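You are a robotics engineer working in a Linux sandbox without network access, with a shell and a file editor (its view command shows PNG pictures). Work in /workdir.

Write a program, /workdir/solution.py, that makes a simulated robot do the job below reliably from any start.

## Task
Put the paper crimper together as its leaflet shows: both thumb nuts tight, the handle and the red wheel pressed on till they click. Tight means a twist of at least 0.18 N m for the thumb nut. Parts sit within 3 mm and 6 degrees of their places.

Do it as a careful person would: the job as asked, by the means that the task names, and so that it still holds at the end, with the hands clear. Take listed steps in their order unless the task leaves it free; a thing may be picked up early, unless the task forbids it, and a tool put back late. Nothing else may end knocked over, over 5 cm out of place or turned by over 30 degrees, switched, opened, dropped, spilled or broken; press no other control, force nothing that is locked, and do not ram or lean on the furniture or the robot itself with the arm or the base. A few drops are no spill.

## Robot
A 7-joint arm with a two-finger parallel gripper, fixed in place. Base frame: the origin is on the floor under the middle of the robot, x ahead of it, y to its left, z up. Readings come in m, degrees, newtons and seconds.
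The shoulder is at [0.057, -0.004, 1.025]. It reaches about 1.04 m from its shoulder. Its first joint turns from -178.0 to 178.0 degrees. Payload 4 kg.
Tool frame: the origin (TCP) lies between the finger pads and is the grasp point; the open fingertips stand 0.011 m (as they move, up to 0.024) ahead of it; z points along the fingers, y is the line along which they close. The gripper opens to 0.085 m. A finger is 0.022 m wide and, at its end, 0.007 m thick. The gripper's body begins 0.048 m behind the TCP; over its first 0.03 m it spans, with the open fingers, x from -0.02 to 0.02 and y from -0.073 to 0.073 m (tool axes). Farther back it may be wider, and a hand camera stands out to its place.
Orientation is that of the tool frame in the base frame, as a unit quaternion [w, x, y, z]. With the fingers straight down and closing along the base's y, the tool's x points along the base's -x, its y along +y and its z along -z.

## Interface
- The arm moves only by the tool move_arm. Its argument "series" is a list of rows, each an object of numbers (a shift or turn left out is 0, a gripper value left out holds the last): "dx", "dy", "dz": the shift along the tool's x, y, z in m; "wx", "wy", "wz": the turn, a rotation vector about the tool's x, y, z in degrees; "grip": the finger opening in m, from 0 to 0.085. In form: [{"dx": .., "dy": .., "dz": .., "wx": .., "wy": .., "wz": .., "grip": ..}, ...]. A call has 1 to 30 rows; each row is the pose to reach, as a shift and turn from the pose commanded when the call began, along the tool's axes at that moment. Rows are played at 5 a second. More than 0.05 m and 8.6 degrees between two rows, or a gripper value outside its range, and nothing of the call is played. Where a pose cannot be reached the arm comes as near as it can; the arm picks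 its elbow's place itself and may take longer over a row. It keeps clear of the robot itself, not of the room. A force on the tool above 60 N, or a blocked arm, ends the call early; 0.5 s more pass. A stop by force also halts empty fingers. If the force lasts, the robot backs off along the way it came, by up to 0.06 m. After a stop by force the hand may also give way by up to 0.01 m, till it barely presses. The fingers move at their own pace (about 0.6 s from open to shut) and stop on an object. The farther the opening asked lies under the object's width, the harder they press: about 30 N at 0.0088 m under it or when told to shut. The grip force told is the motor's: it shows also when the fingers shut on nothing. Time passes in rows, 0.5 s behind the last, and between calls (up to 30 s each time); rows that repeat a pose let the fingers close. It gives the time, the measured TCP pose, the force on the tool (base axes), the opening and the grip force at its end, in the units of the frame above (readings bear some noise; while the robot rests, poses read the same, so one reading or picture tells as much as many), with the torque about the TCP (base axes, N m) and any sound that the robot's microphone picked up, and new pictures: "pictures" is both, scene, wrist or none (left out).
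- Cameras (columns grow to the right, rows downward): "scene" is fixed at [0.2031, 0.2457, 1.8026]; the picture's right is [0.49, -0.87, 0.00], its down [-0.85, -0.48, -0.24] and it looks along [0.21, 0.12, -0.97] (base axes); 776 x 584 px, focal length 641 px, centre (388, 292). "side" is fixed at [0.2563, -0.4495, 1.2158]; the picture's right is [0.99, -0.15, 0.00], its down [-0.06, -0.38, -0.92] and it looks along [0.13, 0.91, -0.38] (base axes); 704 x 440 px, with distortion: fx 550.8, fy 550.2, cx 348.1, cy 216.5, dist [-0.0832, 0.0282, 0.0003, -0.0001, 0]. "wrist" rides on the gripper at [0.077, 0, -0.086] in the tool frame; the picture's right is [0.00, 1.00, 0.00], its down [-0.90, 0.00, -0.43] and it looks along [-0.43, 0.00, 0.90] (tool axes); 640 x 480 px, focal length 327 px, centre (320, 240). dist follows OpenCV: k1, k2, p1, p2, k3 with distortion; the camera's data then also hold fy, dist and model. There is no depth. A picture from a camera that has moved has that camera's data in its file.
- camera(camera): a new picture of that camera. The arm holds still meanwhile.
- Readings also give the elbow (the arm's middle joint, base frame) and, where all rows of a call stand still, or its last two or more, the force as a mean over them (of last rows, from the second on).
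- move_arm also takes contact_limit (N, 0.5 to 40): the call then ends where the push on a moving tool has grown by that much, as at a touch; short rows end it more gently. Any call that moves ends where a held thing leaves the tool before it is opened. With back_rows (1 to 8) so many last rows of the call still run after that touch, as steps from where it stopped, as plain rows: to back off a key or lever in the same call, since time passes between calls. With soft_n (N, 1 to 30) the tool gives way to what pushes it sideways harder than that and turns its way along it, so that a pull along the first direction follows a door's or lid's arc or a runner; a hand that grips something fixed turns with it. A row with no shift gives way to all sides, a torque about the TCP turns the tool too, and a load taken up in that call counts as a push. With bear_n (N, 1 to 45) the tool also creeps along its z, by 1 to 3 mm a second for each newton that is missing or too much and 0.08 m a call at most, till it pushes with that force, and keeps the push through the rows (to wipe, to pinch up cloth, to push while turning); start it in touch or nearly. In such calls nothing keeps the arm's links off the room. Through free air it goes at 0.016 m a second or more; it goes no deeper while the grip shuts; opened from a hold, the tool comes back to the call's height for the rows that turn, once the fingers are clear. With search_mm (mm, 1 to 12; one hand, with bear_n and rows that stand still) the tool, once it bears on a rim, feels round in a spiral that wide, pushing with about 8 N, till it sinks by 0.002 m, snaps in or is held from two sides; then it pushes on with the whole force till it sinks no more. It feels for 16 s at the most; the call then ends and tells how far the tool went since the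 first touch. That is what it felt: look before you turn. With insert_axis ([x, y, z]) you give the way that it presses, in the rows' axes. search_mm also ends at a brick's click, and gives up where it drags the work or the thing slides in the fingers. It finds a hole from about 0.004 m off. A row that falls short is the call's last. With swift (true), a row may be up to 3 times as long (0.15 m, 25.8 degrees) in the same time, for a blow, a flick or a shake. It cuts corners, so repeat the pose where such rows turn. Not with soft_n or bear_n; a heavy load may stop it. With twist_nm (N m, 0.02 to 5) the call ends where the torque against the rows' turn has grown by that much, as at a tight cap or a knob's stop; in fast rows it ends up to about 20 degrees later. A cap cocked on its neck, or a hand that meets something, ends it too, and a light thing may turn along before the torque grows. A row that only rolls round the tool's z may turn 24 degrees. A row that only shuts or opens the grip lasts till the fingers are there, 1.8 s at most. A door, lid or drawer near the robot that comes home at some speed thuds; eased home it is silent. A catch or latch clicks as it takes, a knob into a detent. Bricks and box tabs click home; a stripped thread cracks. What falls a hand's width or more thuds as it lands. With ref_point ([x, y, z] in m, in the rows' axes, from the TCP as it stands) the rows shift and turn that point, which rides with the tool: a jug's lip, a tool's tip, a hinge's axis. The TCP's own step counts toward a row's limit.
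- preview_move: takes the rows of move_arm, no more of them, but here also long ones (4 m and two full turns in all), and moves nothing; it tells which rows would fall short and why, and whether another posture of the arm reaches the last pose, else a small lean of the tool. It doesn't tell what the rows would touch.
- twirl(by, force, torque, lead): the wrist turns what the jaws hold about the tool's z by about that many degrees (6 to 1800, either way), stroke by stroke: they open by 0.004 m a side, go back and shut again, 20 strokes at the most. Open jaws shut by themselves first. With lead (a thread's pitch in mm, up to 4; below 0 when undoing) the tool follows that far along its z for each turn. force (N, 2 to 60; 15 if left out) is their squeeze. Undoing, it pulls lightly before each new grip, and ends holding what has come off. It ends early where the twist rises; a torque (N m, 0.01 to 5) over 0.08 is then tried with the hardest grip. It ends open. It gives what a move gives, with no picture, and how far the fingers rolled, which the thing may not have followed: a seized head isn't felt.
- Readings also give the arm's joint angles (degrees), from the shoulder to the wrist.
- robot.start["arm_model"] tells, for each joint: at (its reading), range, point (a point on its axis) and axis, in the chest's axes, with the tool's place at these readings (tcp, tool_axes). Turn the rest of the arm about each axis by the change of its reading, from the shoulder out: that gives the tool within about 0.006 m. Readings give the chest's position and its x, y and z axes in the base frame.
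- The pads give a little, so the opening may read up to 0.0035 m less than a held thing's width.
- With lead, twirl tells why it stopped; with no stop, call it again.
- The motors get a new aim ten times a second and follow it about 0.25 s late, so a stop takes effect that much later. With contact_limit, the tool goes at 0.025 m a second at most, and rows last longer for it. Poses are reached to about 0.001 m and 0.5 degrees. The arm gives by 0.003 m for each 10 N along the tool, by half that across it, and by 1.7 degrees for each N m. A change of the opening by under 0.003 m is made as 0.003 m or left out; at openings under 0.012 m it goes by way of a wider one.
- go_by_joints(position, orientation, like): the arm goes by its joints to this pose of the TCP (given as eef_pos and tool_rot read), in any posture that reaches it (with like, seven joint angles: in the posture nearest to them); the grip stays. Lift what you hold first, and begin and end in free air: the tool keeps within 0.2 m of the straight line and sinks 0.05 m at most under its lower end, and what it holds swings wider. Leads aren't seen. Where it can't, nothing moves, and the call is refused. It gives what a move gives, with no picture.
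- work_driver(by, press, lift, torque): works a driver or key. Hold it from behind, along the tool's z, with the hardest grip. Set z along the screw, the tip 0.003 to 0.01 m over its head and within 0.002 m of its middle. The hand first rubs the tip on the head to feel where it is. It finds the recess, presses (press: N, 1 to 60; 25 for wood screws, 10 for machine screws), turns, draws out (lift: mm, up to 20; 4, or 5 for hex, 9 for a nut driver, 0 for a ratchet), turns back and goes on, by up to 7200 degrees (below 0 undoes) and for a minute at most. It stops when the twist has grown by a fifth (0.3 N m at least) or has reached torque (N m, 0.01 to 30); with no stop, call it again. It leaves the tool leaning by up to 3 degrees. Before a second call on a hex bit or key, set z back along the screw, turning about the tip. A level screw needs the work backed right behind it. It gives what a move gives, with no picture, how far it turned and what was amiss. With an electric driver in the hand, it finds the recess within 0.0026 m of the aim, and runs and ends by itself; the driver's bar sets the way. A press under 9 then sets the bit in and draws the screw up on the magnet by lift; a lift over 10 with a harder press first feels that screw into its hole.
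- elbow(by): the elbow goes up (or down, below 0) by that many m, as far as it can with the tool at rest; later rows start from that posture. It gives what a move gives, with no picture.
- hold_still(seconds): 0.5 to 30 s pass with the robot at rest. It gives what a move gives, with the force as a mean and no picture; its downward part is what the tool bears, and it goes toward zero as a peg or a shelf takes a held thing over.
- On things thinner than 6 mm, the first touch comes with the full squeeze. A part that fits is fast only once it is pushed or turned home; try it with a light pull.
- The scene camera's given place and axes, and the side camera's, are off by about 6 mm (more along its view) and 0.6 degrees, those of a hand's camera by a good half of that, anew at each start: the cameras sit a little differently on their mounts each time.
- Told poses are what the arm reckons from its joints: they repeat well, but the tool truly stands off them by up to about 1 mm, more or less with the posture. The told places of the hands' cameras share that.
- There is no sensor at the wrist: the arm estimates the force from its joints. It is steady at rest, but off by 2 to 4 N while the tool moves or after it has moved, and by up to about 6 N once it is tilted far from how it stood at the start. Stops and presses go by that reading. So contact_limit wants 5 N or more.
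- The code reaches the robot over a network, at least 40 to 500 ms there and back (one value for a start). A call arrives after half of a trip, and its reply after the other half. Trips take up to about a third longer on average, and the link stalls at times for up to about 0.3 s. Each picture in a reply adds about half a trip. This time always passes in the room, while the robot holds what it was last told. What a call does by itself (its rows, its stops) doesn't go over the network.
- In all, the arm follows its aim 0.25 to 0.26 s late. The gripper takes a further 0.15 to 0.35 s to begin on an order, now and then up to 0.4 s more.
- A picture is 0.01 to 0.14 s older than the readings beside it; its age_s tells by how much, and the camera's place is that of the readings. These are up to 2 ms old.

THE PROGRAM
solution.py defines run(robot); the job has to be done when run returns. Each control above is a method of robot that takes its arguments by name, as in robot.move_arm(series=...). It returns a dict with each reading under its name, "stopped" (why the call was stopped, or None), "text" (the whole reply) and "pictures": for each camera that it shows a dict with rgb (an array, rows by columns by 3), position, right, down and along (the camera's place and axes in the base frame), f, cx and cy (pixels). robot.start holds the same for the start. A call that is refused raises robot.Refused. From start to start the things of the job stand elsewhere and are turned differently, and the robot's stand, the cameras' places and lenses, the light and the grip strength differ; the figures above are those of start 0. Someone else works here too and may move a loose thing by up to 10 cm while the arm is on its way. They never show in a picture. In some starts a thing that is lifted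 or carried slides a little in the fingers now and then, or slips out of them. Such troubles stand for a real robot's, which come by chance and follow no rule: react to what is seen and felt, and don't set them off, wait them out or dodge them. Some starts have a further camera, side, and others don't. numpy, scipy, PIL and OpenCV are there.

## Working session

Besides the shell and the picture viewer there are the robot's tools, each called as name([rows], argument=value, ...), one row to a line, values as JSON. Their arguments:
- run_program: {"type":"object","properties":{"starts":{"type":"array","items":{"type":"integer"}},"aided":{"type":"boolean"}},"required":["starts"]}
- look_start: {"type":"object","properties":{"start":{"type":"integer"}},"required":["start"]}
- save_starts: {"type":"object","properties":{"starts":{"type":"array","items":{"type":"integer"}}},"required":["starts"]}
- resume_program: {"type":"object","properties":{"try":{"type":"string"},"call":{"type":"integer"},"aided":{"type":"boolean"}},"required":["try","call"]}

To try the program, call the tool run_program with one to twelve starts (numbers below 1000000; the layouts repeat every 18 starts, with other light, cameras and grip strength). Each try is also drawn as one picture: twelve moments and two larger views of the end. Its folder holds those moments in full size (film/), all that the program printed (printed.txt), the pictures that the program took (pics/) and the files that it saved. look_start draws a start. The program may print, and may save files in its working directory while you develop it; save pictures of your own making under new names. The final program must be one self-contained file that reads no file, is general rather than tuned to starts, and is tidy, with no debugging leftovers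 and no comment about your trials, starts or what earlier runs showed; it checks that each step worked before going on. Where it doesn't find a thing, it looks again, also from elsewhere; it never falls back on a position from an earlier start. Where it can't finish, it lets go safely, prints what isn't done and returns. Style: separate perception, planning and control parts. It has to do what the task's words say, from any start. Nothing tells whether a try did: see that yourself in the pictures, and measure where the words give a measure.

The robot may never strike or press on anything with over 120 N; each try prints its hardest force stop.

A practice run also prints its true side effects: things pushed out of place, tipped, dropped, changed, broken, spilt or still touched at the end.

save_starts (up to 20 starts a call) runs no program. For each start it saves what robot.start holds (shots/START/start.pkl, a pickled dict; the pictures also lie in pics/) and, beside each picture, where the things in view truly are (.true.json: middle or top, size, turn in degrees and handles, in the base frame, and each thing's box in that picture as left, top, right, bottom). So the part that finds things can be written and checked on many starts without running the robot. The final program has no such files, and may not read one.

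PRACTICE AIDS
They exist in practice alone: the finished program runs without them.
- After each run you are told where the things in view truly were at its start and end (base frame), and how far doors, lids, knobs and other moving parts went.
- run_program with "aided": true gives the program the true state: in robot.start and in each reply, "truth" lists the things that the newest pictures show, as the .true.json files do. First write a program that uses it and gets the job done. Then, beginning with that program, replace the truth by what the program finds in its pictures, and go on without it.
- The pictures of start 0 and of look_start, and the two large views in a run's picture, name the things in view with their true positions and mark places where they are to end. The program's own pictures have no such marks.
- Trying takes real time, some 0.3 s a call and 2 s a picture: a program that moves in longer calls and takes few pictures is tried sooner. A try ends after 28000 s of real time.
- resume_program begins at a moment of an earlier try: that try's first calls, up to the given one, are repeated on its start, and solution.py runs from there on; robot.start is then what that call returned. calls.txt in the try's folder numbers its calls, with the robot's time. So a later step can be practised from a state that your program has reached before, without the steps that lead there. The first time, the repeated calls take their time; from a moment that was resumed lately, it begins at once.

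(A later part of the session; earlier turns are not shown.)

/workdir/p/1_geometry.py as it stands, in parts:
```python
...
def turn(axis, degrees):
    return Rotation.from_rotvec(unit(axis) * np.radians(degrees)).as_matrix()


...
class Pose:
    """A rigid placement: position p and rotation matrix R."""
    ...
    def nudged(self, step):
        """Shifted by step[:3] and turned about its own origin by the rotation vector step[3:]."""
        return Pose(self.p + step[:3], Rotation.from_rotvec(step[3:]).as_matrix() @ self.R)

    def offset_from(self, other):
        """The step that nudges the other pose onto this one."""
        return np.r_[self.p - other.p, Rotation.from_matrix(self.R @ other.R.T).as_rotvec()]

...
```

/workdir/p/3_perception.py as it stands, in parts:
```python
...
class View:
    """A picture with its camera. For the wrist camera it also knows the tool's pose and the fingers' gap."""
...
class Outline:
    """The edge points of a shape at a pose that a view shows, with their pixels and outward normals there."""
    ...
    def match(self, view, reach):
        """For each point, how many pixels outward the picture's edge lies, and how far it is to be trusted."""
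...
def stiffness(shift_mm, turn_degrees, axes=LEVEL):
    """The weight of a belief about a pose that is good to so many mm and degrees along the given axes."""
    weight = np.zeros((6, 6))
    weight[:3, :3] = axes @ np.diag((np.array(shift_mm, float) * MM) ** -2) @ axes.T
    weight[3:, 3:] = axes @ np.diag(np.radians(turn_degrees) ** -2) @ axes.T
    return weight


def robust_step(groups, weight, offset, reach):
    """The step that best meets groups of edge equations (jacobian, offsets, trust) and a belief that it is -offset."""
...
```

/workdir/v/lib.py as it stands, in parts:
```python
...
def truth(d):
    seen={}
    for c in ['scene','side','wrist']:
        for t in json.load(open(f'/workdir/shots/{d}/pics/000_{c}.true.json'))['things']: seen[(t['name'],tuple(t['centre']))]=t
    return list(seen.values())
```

View /workdir/v/a.png

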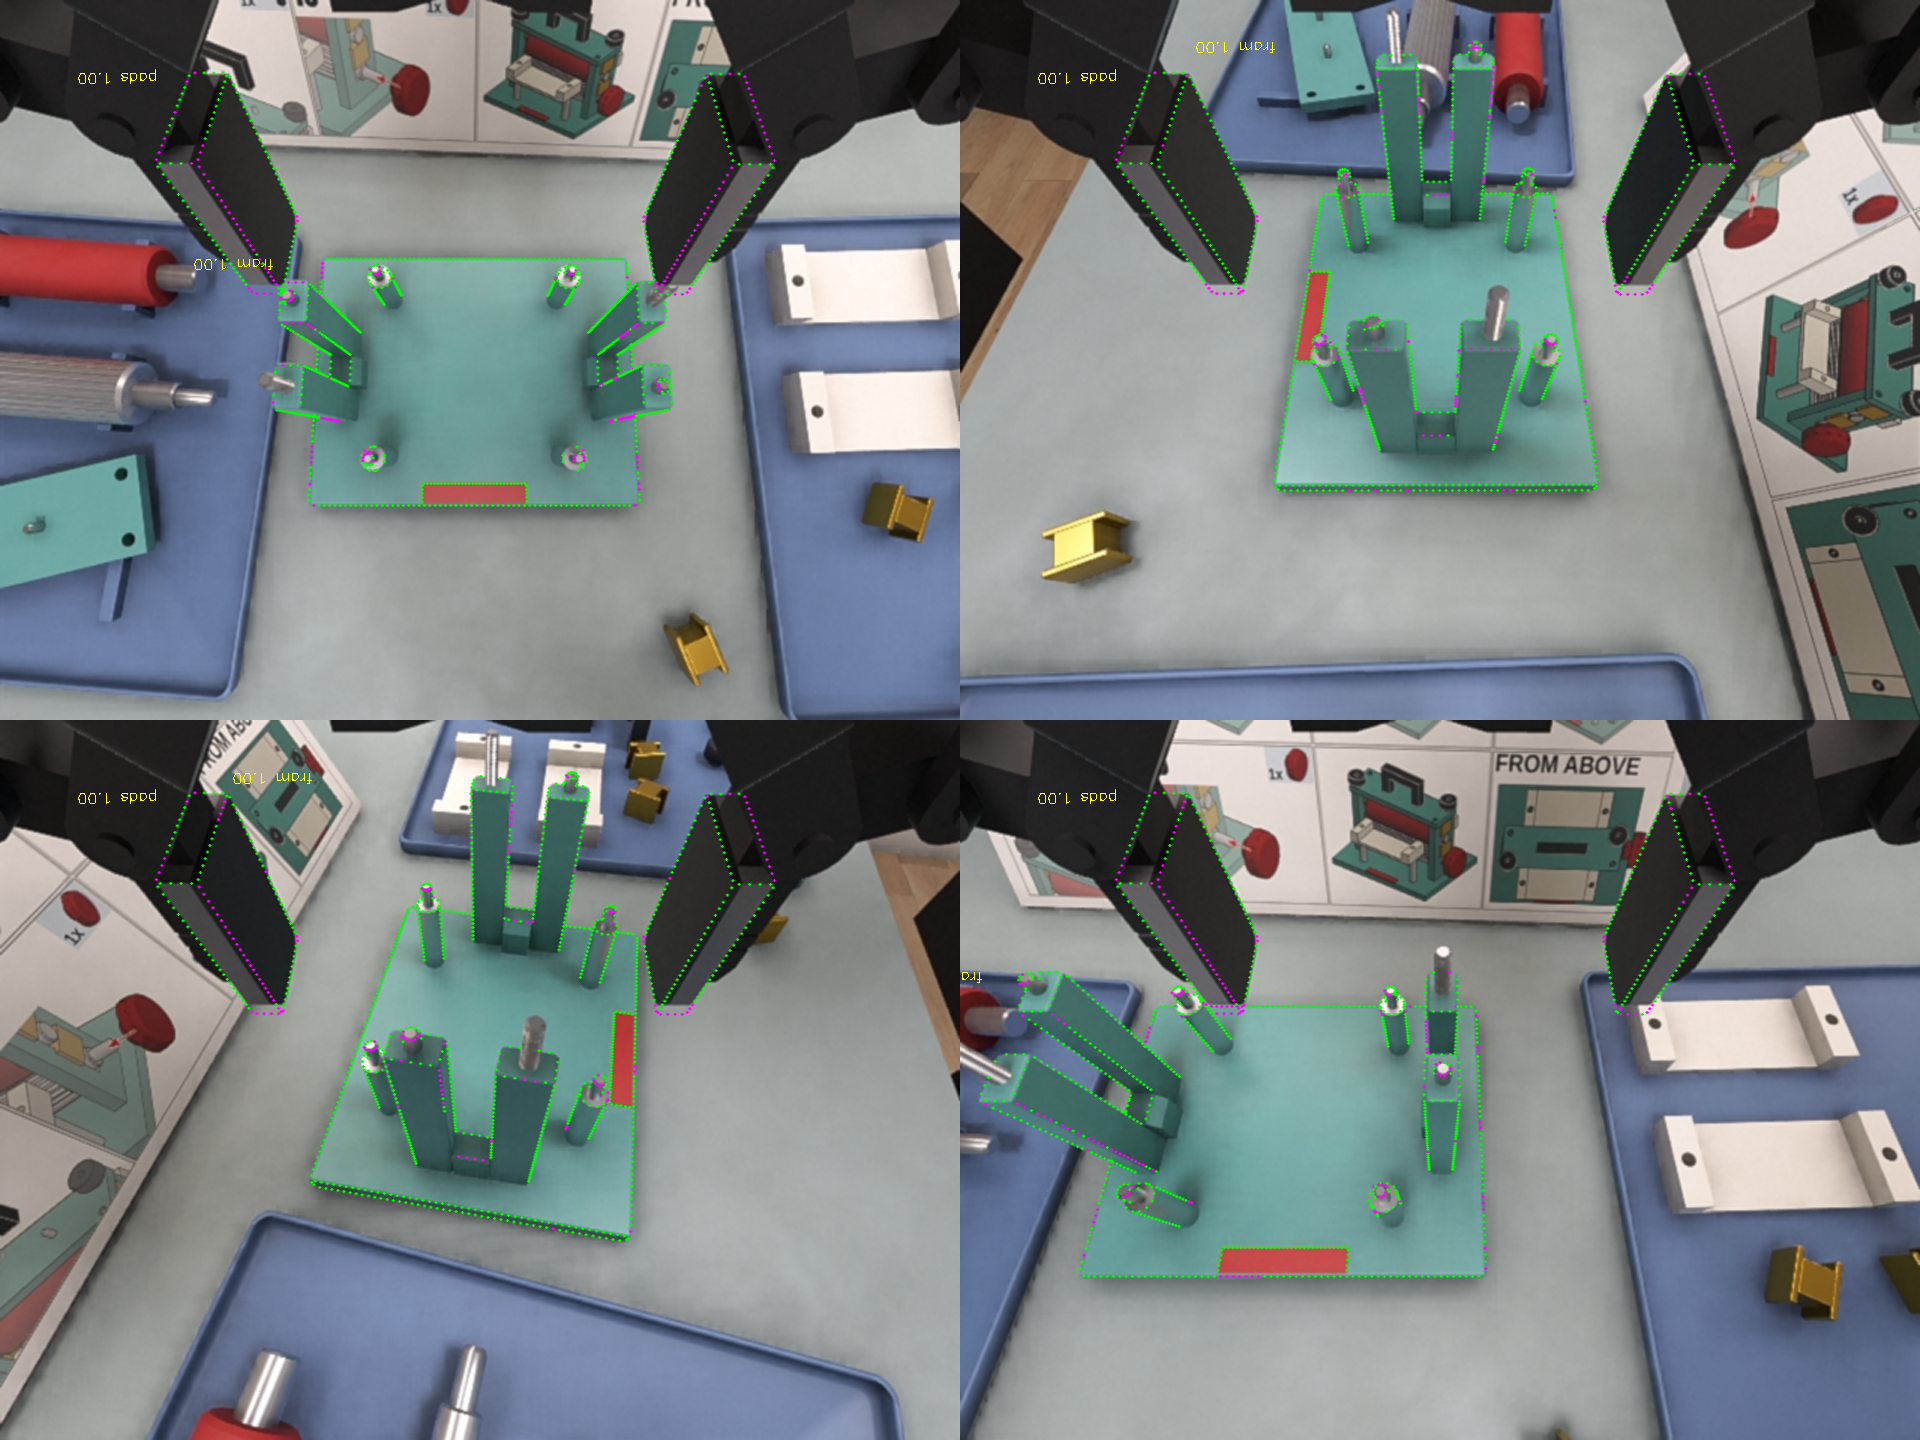

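```bash
cd /workdir && cat > v/t2.py <<'E'
exec(open('/workdir/v/lib.py').read())
REF=CAMERA_MOUNT.nudged(np.array([-3.9,-2.3,2.6,1.3,-.2,-.9])*1e-3)
vs=[View(pickle.load(open(f'runs/004_start5/v{i:02d}.pkl','rb'))['pictures']['wrist'],REF,.085) for i in range(32)]
def calibrate(frame, views, mount, pads):
    belief = np.zeros((12, 12))
    belief[:6, :6], belief[6:, 6:] = stiffness((30, 30, 3), (0.1, 0.1, 10)), stiffness((5, 5, 5), (0.6, 0.6, 0.6))
    prior = Pose(np.r_[frame.p[:2], BENCH], turn(Z, frame.yaw))
    for reach in (10, 7, 5, 4, 3, 2, 2):
        groups = []
        for view in views:
            view.camera = view.tool @ mount
            to_tool = np.kron(np.eye(2), view.tool.R)
            for shape, pose in ((FRAME.shape, frame), (OPEN_PADS, view.tool))[:1+(reach<=pads)]:
                outline = Outline(shape, pose, view, hidden_by_hand=shape is FRAME.shape)
                if len(outline) > 30:
                    jacobian = np.c_[outline.jacobian(view, frame.p) * (shape is FRAME.shape),
                                     -outline.jacobian(view, view.camera.p) @ to_tool]
                    groups.append((jacobian, *outline.match(view, reach)))
        step = robust_step(groups, belief, np.r_[frame.offset_from(prior), mount.offset_from(CAMERA_MOUNT)], reach)
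        frame, mount = frame.nudged(step[:6]), mount.nudged(step[6:])
        #print(reach,frame.p*1e3,mount.offset_from(CAMERA_MOUNT)*1e3)
    return frame, mount
for pads in (0,3):
  for ids in ([0,6,13],[1,7,14],[9,5,12],[0,1,2,4,5,6,7,8,9,10,11,12,13,14]):
    f,m=calibrate(Pose([.487,.112,.74],turn(Z,-90)),[vs[i] for i in ids],CAMERA_MOUNT,pads); print(f.p*1e3,f.yaw,m.offset_from(CAMERA_MOUNT)*1e3)
E
python3 v/t2.py
```

```text
[489.32 110.95 738.67] -89.88708012090366 [-3.92 -2.38  3.59  1.37 -0.37 -1.92]
[489.38 110.91 739.85] -89.7072651633347 [-3.23 -3.34  3.38 -1.32 -2.87 -4.3 ]
[489.15 110.96 740.25] -89.91914628591958 [-4.   -2.31  2.25  1.33  0.5  -1.14]
[489.32 111.05 739.96] -89.90283631830441 [-3.92 -2.44  2.66  0.64 -0.32 -1.01]
[489.34 111.05 739.56] -89.96080589843685 [-3.64 -2.27  2.37  1.05 -0.49 -0.71]
[489.42 110.82 739.41] -89.62781279029116 [-3.4  -3.01  3.8   1.72 -1.48 -6.84]
[489.15 111.02 740.18] -89.94950756957041 [-3.59 -2.24  2.41  1.24 -1.18 -0.53]
[489.34 111.08 740.15] -89.92768537782153 [-3.54 -2.23  2.46  1.3  -1.89 -0.45]
```

```bash
cd /workdir && cat > v/t3.py <<'E'
exec(open('/workdir/v/lib.py').read())
s=pickle.load(open('shots/0/start.pkl','rb'))
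print(s['arm_model']); print(s['text'])
for d in sorted(os.listdir('shots'),key=int)[:38:2]:
    s=pickle.load(open(f'shots/{d}/start.pkl','rb'))
    m=s['arm_model']
    print(d,s['chest position'],s['chest axes'][0],s['eef_pos'],s['tool_rot'],s['joint angles'],[j['point'] for j in m['joints']][:2] if 'joints' in m else None)
E
python3 v/t3.py; cat src/e1.py; head -50 runs/004_start5/printed.txt
```

```text
{'at': [-39.57, 29.96, -63.49, 80.96, 26.63, 85.17, 157.08], 'range': [[-175.0, 175.0], [-126.0, 126.0], [-175.0, 175.0], [2.0, 145.0], [-175.0, 175.0], [-117.0, 117.0], [-175.0, 175.0]], 'point': [[0.06, 0.0, -0.1284], [0.0566, -0.0041, 0.0], [0.1335, -0.076, 0.1823], [0.2125, -0.1376, 0.3674], [0.4018, -0.0514, 0.3527], [0.499, -0.0101, 0.3438], [0.4989, -0.0099, 0.1764]], 'axis': [[0.0, 0.0, 1.0], [0.637, 0.7709, 0.0], [-0.385, 0.3181, -0.8664], [-0.3133, 0.8379, 0.4469], [-0.9178, -0.388, 0.084], [-0.3894, 0.9211, 0.0002], [-0.0001, -0.0003, 1.0]], 'slides': [False, False, False, False, False, False, False], 'tcp': [0.4989, -0.0098, 0.0343], 'tool_axes': [[-1.0, 0.0001, -0.0001], [0.0001, 1.0, 0.0003], [0.0001, 0.0003, -1.0]]}
clock: 0.0
eef_pos: [0.4988, -0.0099, 1.0591]
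tool_rot: [0.0, 0.0, 1.0, 0.0]
contact_force: [0.0, 0.0, 0.0]
ft_torque: [0.0, 0.0, 0.0]
opening: 0.0851
grasp_force: 0.0
joint angles: [-39.6, 30.0, -63.5, 81.0, 26.6, 85.2, 157.1]
elbow: [0.213, -0.138, 1.392]
chest position: [0.0002, -0.0001, 1.0248]
chest axes: [[1.0, 0.0, 0.0], [0.0, 1.0, 0.0], [0.0, 0.0, 1.0]]
0 [0.0002, -0.0001, 1.0248] [1.0, 0.0, 0.0] [0.4988, -0.0099, 1.0591] [0.0, 0.0, 1.0, 0.0] [-39.6, 30.0, -63.5, 81.0, 26.6, 85.2, 157.1] None
2 [-0.0, -0.0, 1.0249] [1.0, 0.0, 0.0] [0.4876, -0.1015, 0.9956] [0.0, 0.0, 1.0, 0.0] [16.3, 23.6, 43.4, 92.0, -16.9, 71.1, -149.9] None
4 [-0.0, 0.0, 1.0247] [1.0, 0.0, 0.0] [0.4272, 0.1683, 1.0109] [0.0, 0.001, 1.0, 0.0] [-5.9, 19.9, -41.4, 94.4, 13.8, 70.9, 141.5] None
6 [-0.0001, -0.0002, 1.0248] [1.0, 0.0, 0.0] [0.1074, 0.447, 1.0096] [0.0, 0.0, 1.0, 0.0] [82.9, 21.1, -1.3, 87.1, 0.5, 71.8, 95.7] None
8 [0.0001, 0.0001, 1.0247] [1.0, 0.0, 0.0] [0.4588, 0.291, 1.0636] [0.0, 0.0, 1.0, 0.0] [31.1, 25.8, -8.2, 70.1, 3.6, 84.3, 141.2] None
10 [0.0001, 0.0001, 1.0248] [1.0, 0.0, 0.0] [0.3156, 0.3411, 1.0225] [0.0, 0.0, 1.0, 0.001] [51.5, 17.5, -2.0, 90.0, 0.6, 72.5, 126.5] None
12 [-0.0, 0.0, 1.0249] [1.0, 0.0, 0.0] [0.5106, 0.166, 1.0189] [0.001, 0.0, 1.0, 0.001] [-5.1, 30.5, -42.2, 78.8, 20.4, 78.2, 142.8] None
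14 [0.0002, -0.0, 1.0249] [1.0, 0.0, 0.0] [0.5183, 0.1628, 1.0067] [-0.001, 0.0, 1.0, 0.0] [-4.0, 31.2, -39.4, 79.0, 19.7, 76.7, 144.2] None
16 [0.0, -0.0, 1.0248] [1.0, 0.0, 0.0] [0.4509, 0.0596, 1.071] [0.001, 0.0, 1.0, 0.0] [-36.7, 23.4, -66.5, 87.1, 21.5, 83.5, 149.6] None
100 [-0.0001, -0.0001, 1.0248] [1.0, 0.0, 0.0] [0.3625, 0.2829, 1.0904] [0.0, 0.0, 1.0, 0.0] [38.1, 14.2, -6.4, 81.9, 1.6, 83.9, 135.5] None
102 [-0.0, -0.0, 1.0248] [1.0, 0.0, 0.0] [0.4564, 0.0544, 1.0963] [0.001, 0.0, 1.0, 0.0] [-40.8, 35.9, -89.3, 82.1, 36.1, 95.9, 136.0] None
104 [-0.0, -0.0, 1.0248] [1.0, 0.0, 0.0] [0.3701, 0.2738, 1.0774] [0.001, 0.001, 1.0, 0.001] [34.3, 14.5, -9.2, 84.1, 2.3, 81.5, 136.4] None
106 [0.0001, 0.0, 1.0247] [1.0, 0.0, 0.0] [0.3357, 0.3145, 1.0351] [0.001, -0.001, 1.0, 0.0] [46.6, 16.0, -2.6, 89.7, 0.8, 74.3, 130.7] None
108 [0.0002, 0.0001, 1.0249] [1.0, 0.0, 0.0] [0.4598, 0.29, 1.0314] [0.0, 0.0, 1.0, 0.001] [28.2, 26.8, -12.3, 74.9, 5.6, 78.8, 139.6] None
110 [-0.0001, 0.0001, 1.0248] [1.0, 0.0, 0.0] [0.3826, 0.2907, 1.0306] [0.0, -0.001, 1.0, 0.0] [35.8, 18.6, -8.4, 87.2, 2.8, 74.5, 135.6] None
112 [0.0001, 0.0001, 1.0248] [1.0, 0.0, 0.0] [0.4586, 0.0337, 1.0802] [0.001, 0.0, 1.0, 0.0] [-43.9, 38.9, -92.1, 84.8, 39.2, 95.4, 135.6] None
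114 [0.0, 0.0001, 1.0248] [1.0, 0.0, 0.0] [0.4289, 0.3334, 1.0609] [0.0, 0.0, 1.0, 0.0] [40.7, 26.1, -2.1, 69.9, 0.9, 84.0, 137.3] None
116 [0.0, 0.0002, 1.0247] [1.0, 0.0, 0.0] [0.0196, 0.4594, 0.9971] [0.0, 0.0, 1.0, 0.0] [94.1, 23.1, -1.2, 86.5, 0.5, 70.4, 84.7] None
118 [-0.0, -0.0001, 1.0247] [1.0, 0.0, 0.0] [0.4784, 0.258, 0.9975] [0.0, 0.0, 1.0, 0.0] [19.2, 28.6, -20.0, 79.6, 9.8, 73.5, 140.3] None
def run(robot):
    a=Arm(robot)
    F=np.array([0.49,0.11,0.74]); RF=Rz(-90)
    W=lambda x,y,z: F+RF@np.array([x,y,z])
    k=[0]
    def v(t,yaw,pitch,dist):
        a.aim(t,yaw,pitch,dist,'v%02d'%k[0]); k[0]+=1
    def up(z=1.0): a.go([a.p[0],a.p[1],max(z,a.p[2])])
    # frame
    v(W(0,0,0.05),0,10,0.26)
    v(W(0,0,0.05),0,35,0.24)
    v(W(0,0,0.07),0,60,0.22)
    v(W(0,-0.02,0.06),0,75,0.2)
    up(0.95)
    v(W(0.07,0,0.08),0,10,0.2)
    v(W(0.07,0,0.08),45,40,0.18)
    v(W(0.07,0,0.08),90,30,0.18)
    v(W(0.08,0,0.06),90,60,0.18)
    v(W(0.08,0,0.06),80,75,0.17)
    up(0.97)
    v(W(0.07,0,0.06),0,25,0.22)
    v(W(0.07,0,0.06),-70,45,0.2)
    v(W(-0.07,0,0.08),0,10,0.2)
    v(W(-0.07,0,0.08),-45,40,0.18)
    v(W(-0.07,0,0.08),-80,30,0.18)
    v(W(-0.08,0,0.06),-80,60,0.18)
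    up(0.97)
    # rollers, bridge
    v([0.50,0.355,0.76],0,10,0.22)
    v([0.50,0.355,0.76],0,45,0.2)
    v([0.399,0.376,0.76],0,10,0.18)
    v([0.399,0.376,0.76],10,65,0.17)
    v([0.49,0.28,0.76],10,25,0.15)
    v([0.49,0.28,0.765],70,55,0.14)
    up(0.95)
    v([0.48,0.42,0.76],10,25,0.16)
    up(0.97)
    # fittings
    v([0.49,0.0,0.76],0,25,0.34)
    v([0.45,-0.19,0.75],0,10,0.28)
    v([0.47,-0.135,0.75],0,10,0.16)
    v([0.47,-0.135,0.75],0,55,0.15)
    v([0.47,-0.135,0.75],50,45,0.15)
    v([0.475,-0.266,0.757],0,15,0.17)
    v([0.421,-0.255,0.757],0,55,0.15)
    v([0.421,-0.255,0.757],40,55,0.15)
    v([0.35,-0.217,0.752],0,20,0.15)
    v([0.35,-0.217,0.752],0,65,0.12)
    v([0.34,-0.011,0.75],0,25,0.14)
    v([0.34,-0.011,0.75],20,70,0.11)
    v([0.34,-0.011,0.75],-60,70,0.11)
    up(0.9)
    a.go([0.35,0,0.9],down(0),grip=0.0,hold=4); a.snap('shut')
    a.go([0.35,0,0.9],down(0),grip=0.04,hold=4); a.snap('half')
v00 [0.4961 0.11   0.9426] [0.4967, 0.1101, 0.942] [31.2, 38.0, 34.2, 79.4, -20.3, 84.7, -175.3] [0.0, 0.7, 0.6]
v01 [0.4425 0.11   0.9145] [0.4419, 0.11, 0.9144] [61.3, 21.9, 56.7, 117.4, -25.1, 43.1, -170.9] [1.7, 2.3, -1.3]
v02 [0.4116 0.11   0.8927] [0.4119, 0.1098, 0.8925] [19.3, 12.5, -14.4, 145.2, -70.4, -22.3, -138.0] [0.6, 3.3, 0.4]
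SHORT [0.3922 0.11   0.8545] clock: 11.0
eef_pos: [0.4119, 0.11, 0.8927]
tool_rot: [0.298, 0.001, 0.954, 0.001]
contact_force: [0.7, 3.1, 0.4]
ft_torque: [-0.29, 0.15, -0.29]
opening: 0.0853
grasp_force: 0.0
joint angles: [19.4, 12.4, -14.3, 145.2, -70.4, -22.3, -138.0]
elbow: [0.146, 0.024, 1.4359]
out of reach, approached as far as the arm can: row 1 (row 1: joint 4 at its end (1 is at the shoulder); short by 0.022 m and 8.0 degrees)
joints allow a turn about the tool's z of: [40.0, -310.0]
chest position: [-0.0001, 0.0, 1.0248]
chest axes: [[1.0, 0.0, 0.0], [0.0, 1.0, 0.0], [0.0, 0.0, 1.0]]
v03 [0.4119 0.11   0.8927] [0.4119, 0.11, 0.8927] [19.4, 12.4, -14.3, 145.2, -70.4, -22.3, -138.0] [0.7, 3.1, 0.4]
v04 [0.5065 0.04   0.9135] [0.507, 0.04, 0.9136] [-13.4, 41.4, -31.9, 80.0, -163.1, -79.6, -19.7] [0.5, 2.3, 1.2]
v05 [0.4761 0.0261 0.8939] [0.4763, 0.0257, 0.8938] [-42.3, 30.1, -52.7, 114.6, -155.9, -37.0, 22.9] [0.4, 0.8, 0.5]
v06 [0.49   0.0335 0.8962] [0.4895, 0.0334, 0.8964] [-35.7, 40.3, -59.5, 101.2, -144.8, -59.7, 54.3] [0.1, 0.5, 2.1]
v07 [ 0.49   -0.0137  0.8627] [0.4899, -0.0144, 0.8636] [-61.3, 62.2, -70.7, 98.7, -153.2, -57.3, 79.6] [1.6, 0.9, 0.9]
v08 [ 0.4815 -0.0181  0.8467] [0.4817, -0.0184, 0.847] [-72.0, 74.3, -74.0, 103.4, -154.2, -50.0, 80.2] [0.6, -0.2, 1.5]
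v09 [0.4733 0.04   0.9127] [0.4735, 0.0398, 0.9127] [-26.8, 31.5, -47.6, 102.5, -153.2, -58.5, -31.3] [1.9, 0.7, 1.1]
v10 [0.4763 0.0777 0.8861] [0.4762, 0.0772, 0.8863] [11.3, 29.2, -18.7, 106.2, -144.5, -54.8, -121.1] [0.6, 0.4, -0.2]
v11 [0.5065 0.18   0.9135] [0.5067, 0.1795, 0.9125] [-3.2, 48.9, -45.4, 72.8, -155.9, -84.0, -40.2] [-0.3, 0.3, 1.0]
v12 [0.4761 0.1939 0.8939] [0.4759, 0.1935, 0.894] [16.5, 31.0, -26.2, 101.1, -145.4, -54.6, -105.5] [1.9, 1.8, -0.2]
v13 [0.4889 0.1864 0.8962] [0.4889, 0.1868, 0.8959] [12.0, 33.2, -22.3, 93.4, -160.7, -58.6, -121.7] [0.7, 1.2, -0.1]
v14 [0.4824 0.2331 0.8627] [0.4821, 0.2326, 0.862] [40.1, 48.7, -10.6, 78.7, -145.4, -79.7, -143.2] [0.2, 2.4, -0.1]
v15 [0.513  0.355  0.8732] [0.5127, 0.3544, 0.8719] [19.0, 60.8, -41.6, 52.0, -155.6, -87.8, -49.9] [0.8, 0.3, 0.8]
v16 [0.4599 0.355  0.8461] [0.4591, 0.3545, 0.8457] [32.6, 39.2, -26.6, 99.9, -130.2, -43.1, -89.3] [0.4, 1.6, -0.5]
v17 [0.419  0.376  0.8338] [0.4184, 0.3759, 0.8333] [20.1, 56.7, -43.0, 72.7, -156.1, -72.6, -60.2] [-0.5, 0.5, 0.8]
v18 [0.3597 0.3691 0.8145] [0.3588, 0.3689, 0.8141] [74.0, 38.3, 2.3, 124.8, -84.9, -33.0, -152.5] [0.3, 0.4, -0.8]
v19 [0.5027 0.2822 0.8093] [0.5025, 0.2818, 0.8084] [7.5, 53.7, -46.0, 86.2, -138.0, -59.2, -54.3] [0.4, -0.2, 1.2]
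v20 [0.4882 0.275  0.8084] [0.4878, 0.2743, 0.808] [-17.3, 54.5, -57.6, 114.4, -108.2, -21.2, -13.8] [0.5, 1.2, -0.1]
v21 [0.4885 0.4215 0.8183] [0.487, 0.4209, 0.8171] [25.2, 59.6, -44.0, 67.3, -140.2, -68.2, -58.8] [1.5, 0.2, -0.4]
v22 [0.4226 0.     0.9815] [0.4228, 0.0002, 0.9816] [-44.8, 22.3, -60.5, 104.0, -159.0, -67.0, -22.6] [0.8, 3.0, 1.0]
v23 [ 0.4526 -0.19    0.9223] [0.453, -0.1899, 0.9229] [-48.5, 43.6, -49.0, 83.4, -147.1, -84.2, -4.9] [0.2, 1.9, 0.0]
v24 [ 0.4934 -0.135   0.8041] [0.4932, -0.1349, 0.8042] [-38.0, 54.9, -43.6, 85.7, -142.2, -72.0, -15.3] [0.4, -0.1, 2.5]
v25 [ 0.4565 -0.135   0.7991] [0.4563, -0.1357, 0.8] [-67.6, 48.3, -55.6, 136.6, -52.9, -28.6, -92.0] [-1.1, 1.5, 1.0]
v26 [ 0.4669 -0.1387  0.8007] [0.4667, -0.139, 0.8011] [-35.1, 36.1, -3.4, 113.9, -33.7, 32.1, -68.4] [-0.2, 0.6, 0.5]
v27 [ 0.491  -0.266   0.8226] [0.4912, -0.2659, 0.8238] [-10.9, 48.9, 32.4, 81.7, -19.6, 64.5, -134.5] [-0.6, 2.4, -0.4]
v28 [ 0.4075 -0.255   0.8061] [0.4081, -0.2557, 0.8068] [-82.1, 41.3, -41.1, 128.8, -66.4, -2.9, -59.8] [1.3, 2.1, -0.3]
v29 [ 0.4107 -0.2637  0.8061] [0.4107, -0.2644, 0.8071] [-66.9, 41.2, -14.3, 108.7, -32.6, 38.9, -57.1] [0.2, 1.7, -0.6]
v30 [ 0.3671 -0.217   0.8   ] [0.3673, -0.217, 0.8012] [-14.2, 35.4, 26.4, 114.7, -18.3, 39.0, -128.3] [0.8, 0.6, 0.6]
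v31 [ 0.3554 -0.217   0.7853] [0.3555, -0.2178, 0.7865] [-104.3, 62.1, -58.0, 144.4, -26.0, -26.1, -81.1] [0.9, -0.3, 0.5]
SHORT [ 0.3571 -0.011   0.7902] clock: 111.7
eef_pos: [0.3561, -0.211, 0.7863]
tool_rot: [0.324, -0.002, 0.946, -0.002]
contact_force: [-0.1, -0.3, 1.0]
ft_torque: [0.0, -0.1, 0.05]
```

```bash
cd /workdir && cat > v/t3.py <<'E'
exec(open('/workdir/v/lib.py').read())
for d in range(18):
    T=truth(d); F=[t for t in T if t['name']=='crimper frame']
    if not F:
        for e in range(100,120):
            if e%18==d: F=F or [t for t in truth(e) if t['name']=='crimper frame']
    if not F: print(d,'no frame'); continue
    f=F[0]; yaw=-90 if d in(3,5) else -45; P=Pose(f['centre'],turn(Z,yaw)).inv()
    print(d,f['centre'],f['yaw'],f['size'],' | '.join('%s %s %d'%(t['name'][:6],np.round((P@np.array(t['centre']))[:2]*1e3).astype(int),t['yaw']-yaw) for t in T if 'tray' in t['name'] or 'leaf' in t['name']), set(t['name'] for t in T)-{k.name for k in KIT}-{'crimper frame','fittings tray','roller tray'})
E
python3 v/t3.py; cat runs/004_start5/calls.txt | head -20
```

```text
0 [0.41, 0.495, 0.804] -45.0 [0.19, 0.15, 0.128] fittin [300 -40] 0 set()
1 [0.375, 0.46, 0.804] -45.0 [0.19, 0.15, 0.128] roller [-286  -36] 9 set()
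2 [0.445, 0.46, 0.804] -45.0 [0.19, 0.15, 0.128] fittin [301 -40] 0 set()
3 no frame
4 [0.41, 0.495, 0.804] -45.0 [0.19, 0.15, 0.128] fittin [307 -40] 0 set()
5 [0.49, 0.11, 0.804] -90.0 [0.19, 0.15, 0.128] fittin [304 -41] 2 set()
6 [0.269, 0.495, 0.804] -45.0 [0.19, 0.15, 0.128] roller [-259  -49] -8 | crimpe [-69 226] 1 {'crimper leaflet'}
7 [0.375, 0.53, 0.804] -45.0 [0.19, 0.15, 0.128] roller [-293  -59] 5 set()
8 [0.304, 0.53, 0.804] -45.0 [0.19, 0.15, 0.128] fittin [311 -44] 3 set()
9 [0.481, 0.495, 0.804] -45.0 [0.19, 0.15, 0.128] roller [-281  -47] 16 set()
10 [0.375, 0.46, 0.804] -45.0 [0.19, 0.15, 0.128] fittin [292 -43] -5 | crimpe [ -6 237] -3 {'crimper leaflet'}
11 [0.481, 0.495, 0.804] -45.0 [0.19, 0.15, 0.128] fittin [292 -47] -3 set()
12 [0.516, 0.46, 0.804] -45.0 [0.19, 0.15, 0.128] fittin [303 -37] 1 set()
13 [0.375, 0.46, 0.804] -45.0 [0.19, 0.15, 0.128] roller [-274  -36] -3 set()
14 [0.375, 0.53, 0.804] -45.0 [0.19, 0.15, 0.128] fittin [300 -40] 0 {'folded cream t-shirt'}
15 no frame
16 [0.304, 0.46, 0.804] -45.0 [0.19, 0.15, 0.128] fittin [318 -45] 4 set()
17 [0.41, 0.354, 0.804] -45.0 [0.19, 0.15, 0.128] fittin [305 -49] -3 set()
1 2.7 s move_arm
2 3.0 s camera
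3 5.1 s move_arm
4 5.4 s camera
5 9.6 s move_arm
6 9.9 s camera
7 11.0 s move_arm
8 11.3 s camera
9 13.2 s move_arm
10 16.4 s move_arm
11 16.7 s camera
12 19.5 s move_arm
13 19.7 s camera
14 22.2 s move_arm
15 22.6 s camera
16 24.7 s move_arm
17 25.0 s camera
18 27.0 s move_arm
19 27.3 s camera
20 29.2 s move_arm
```

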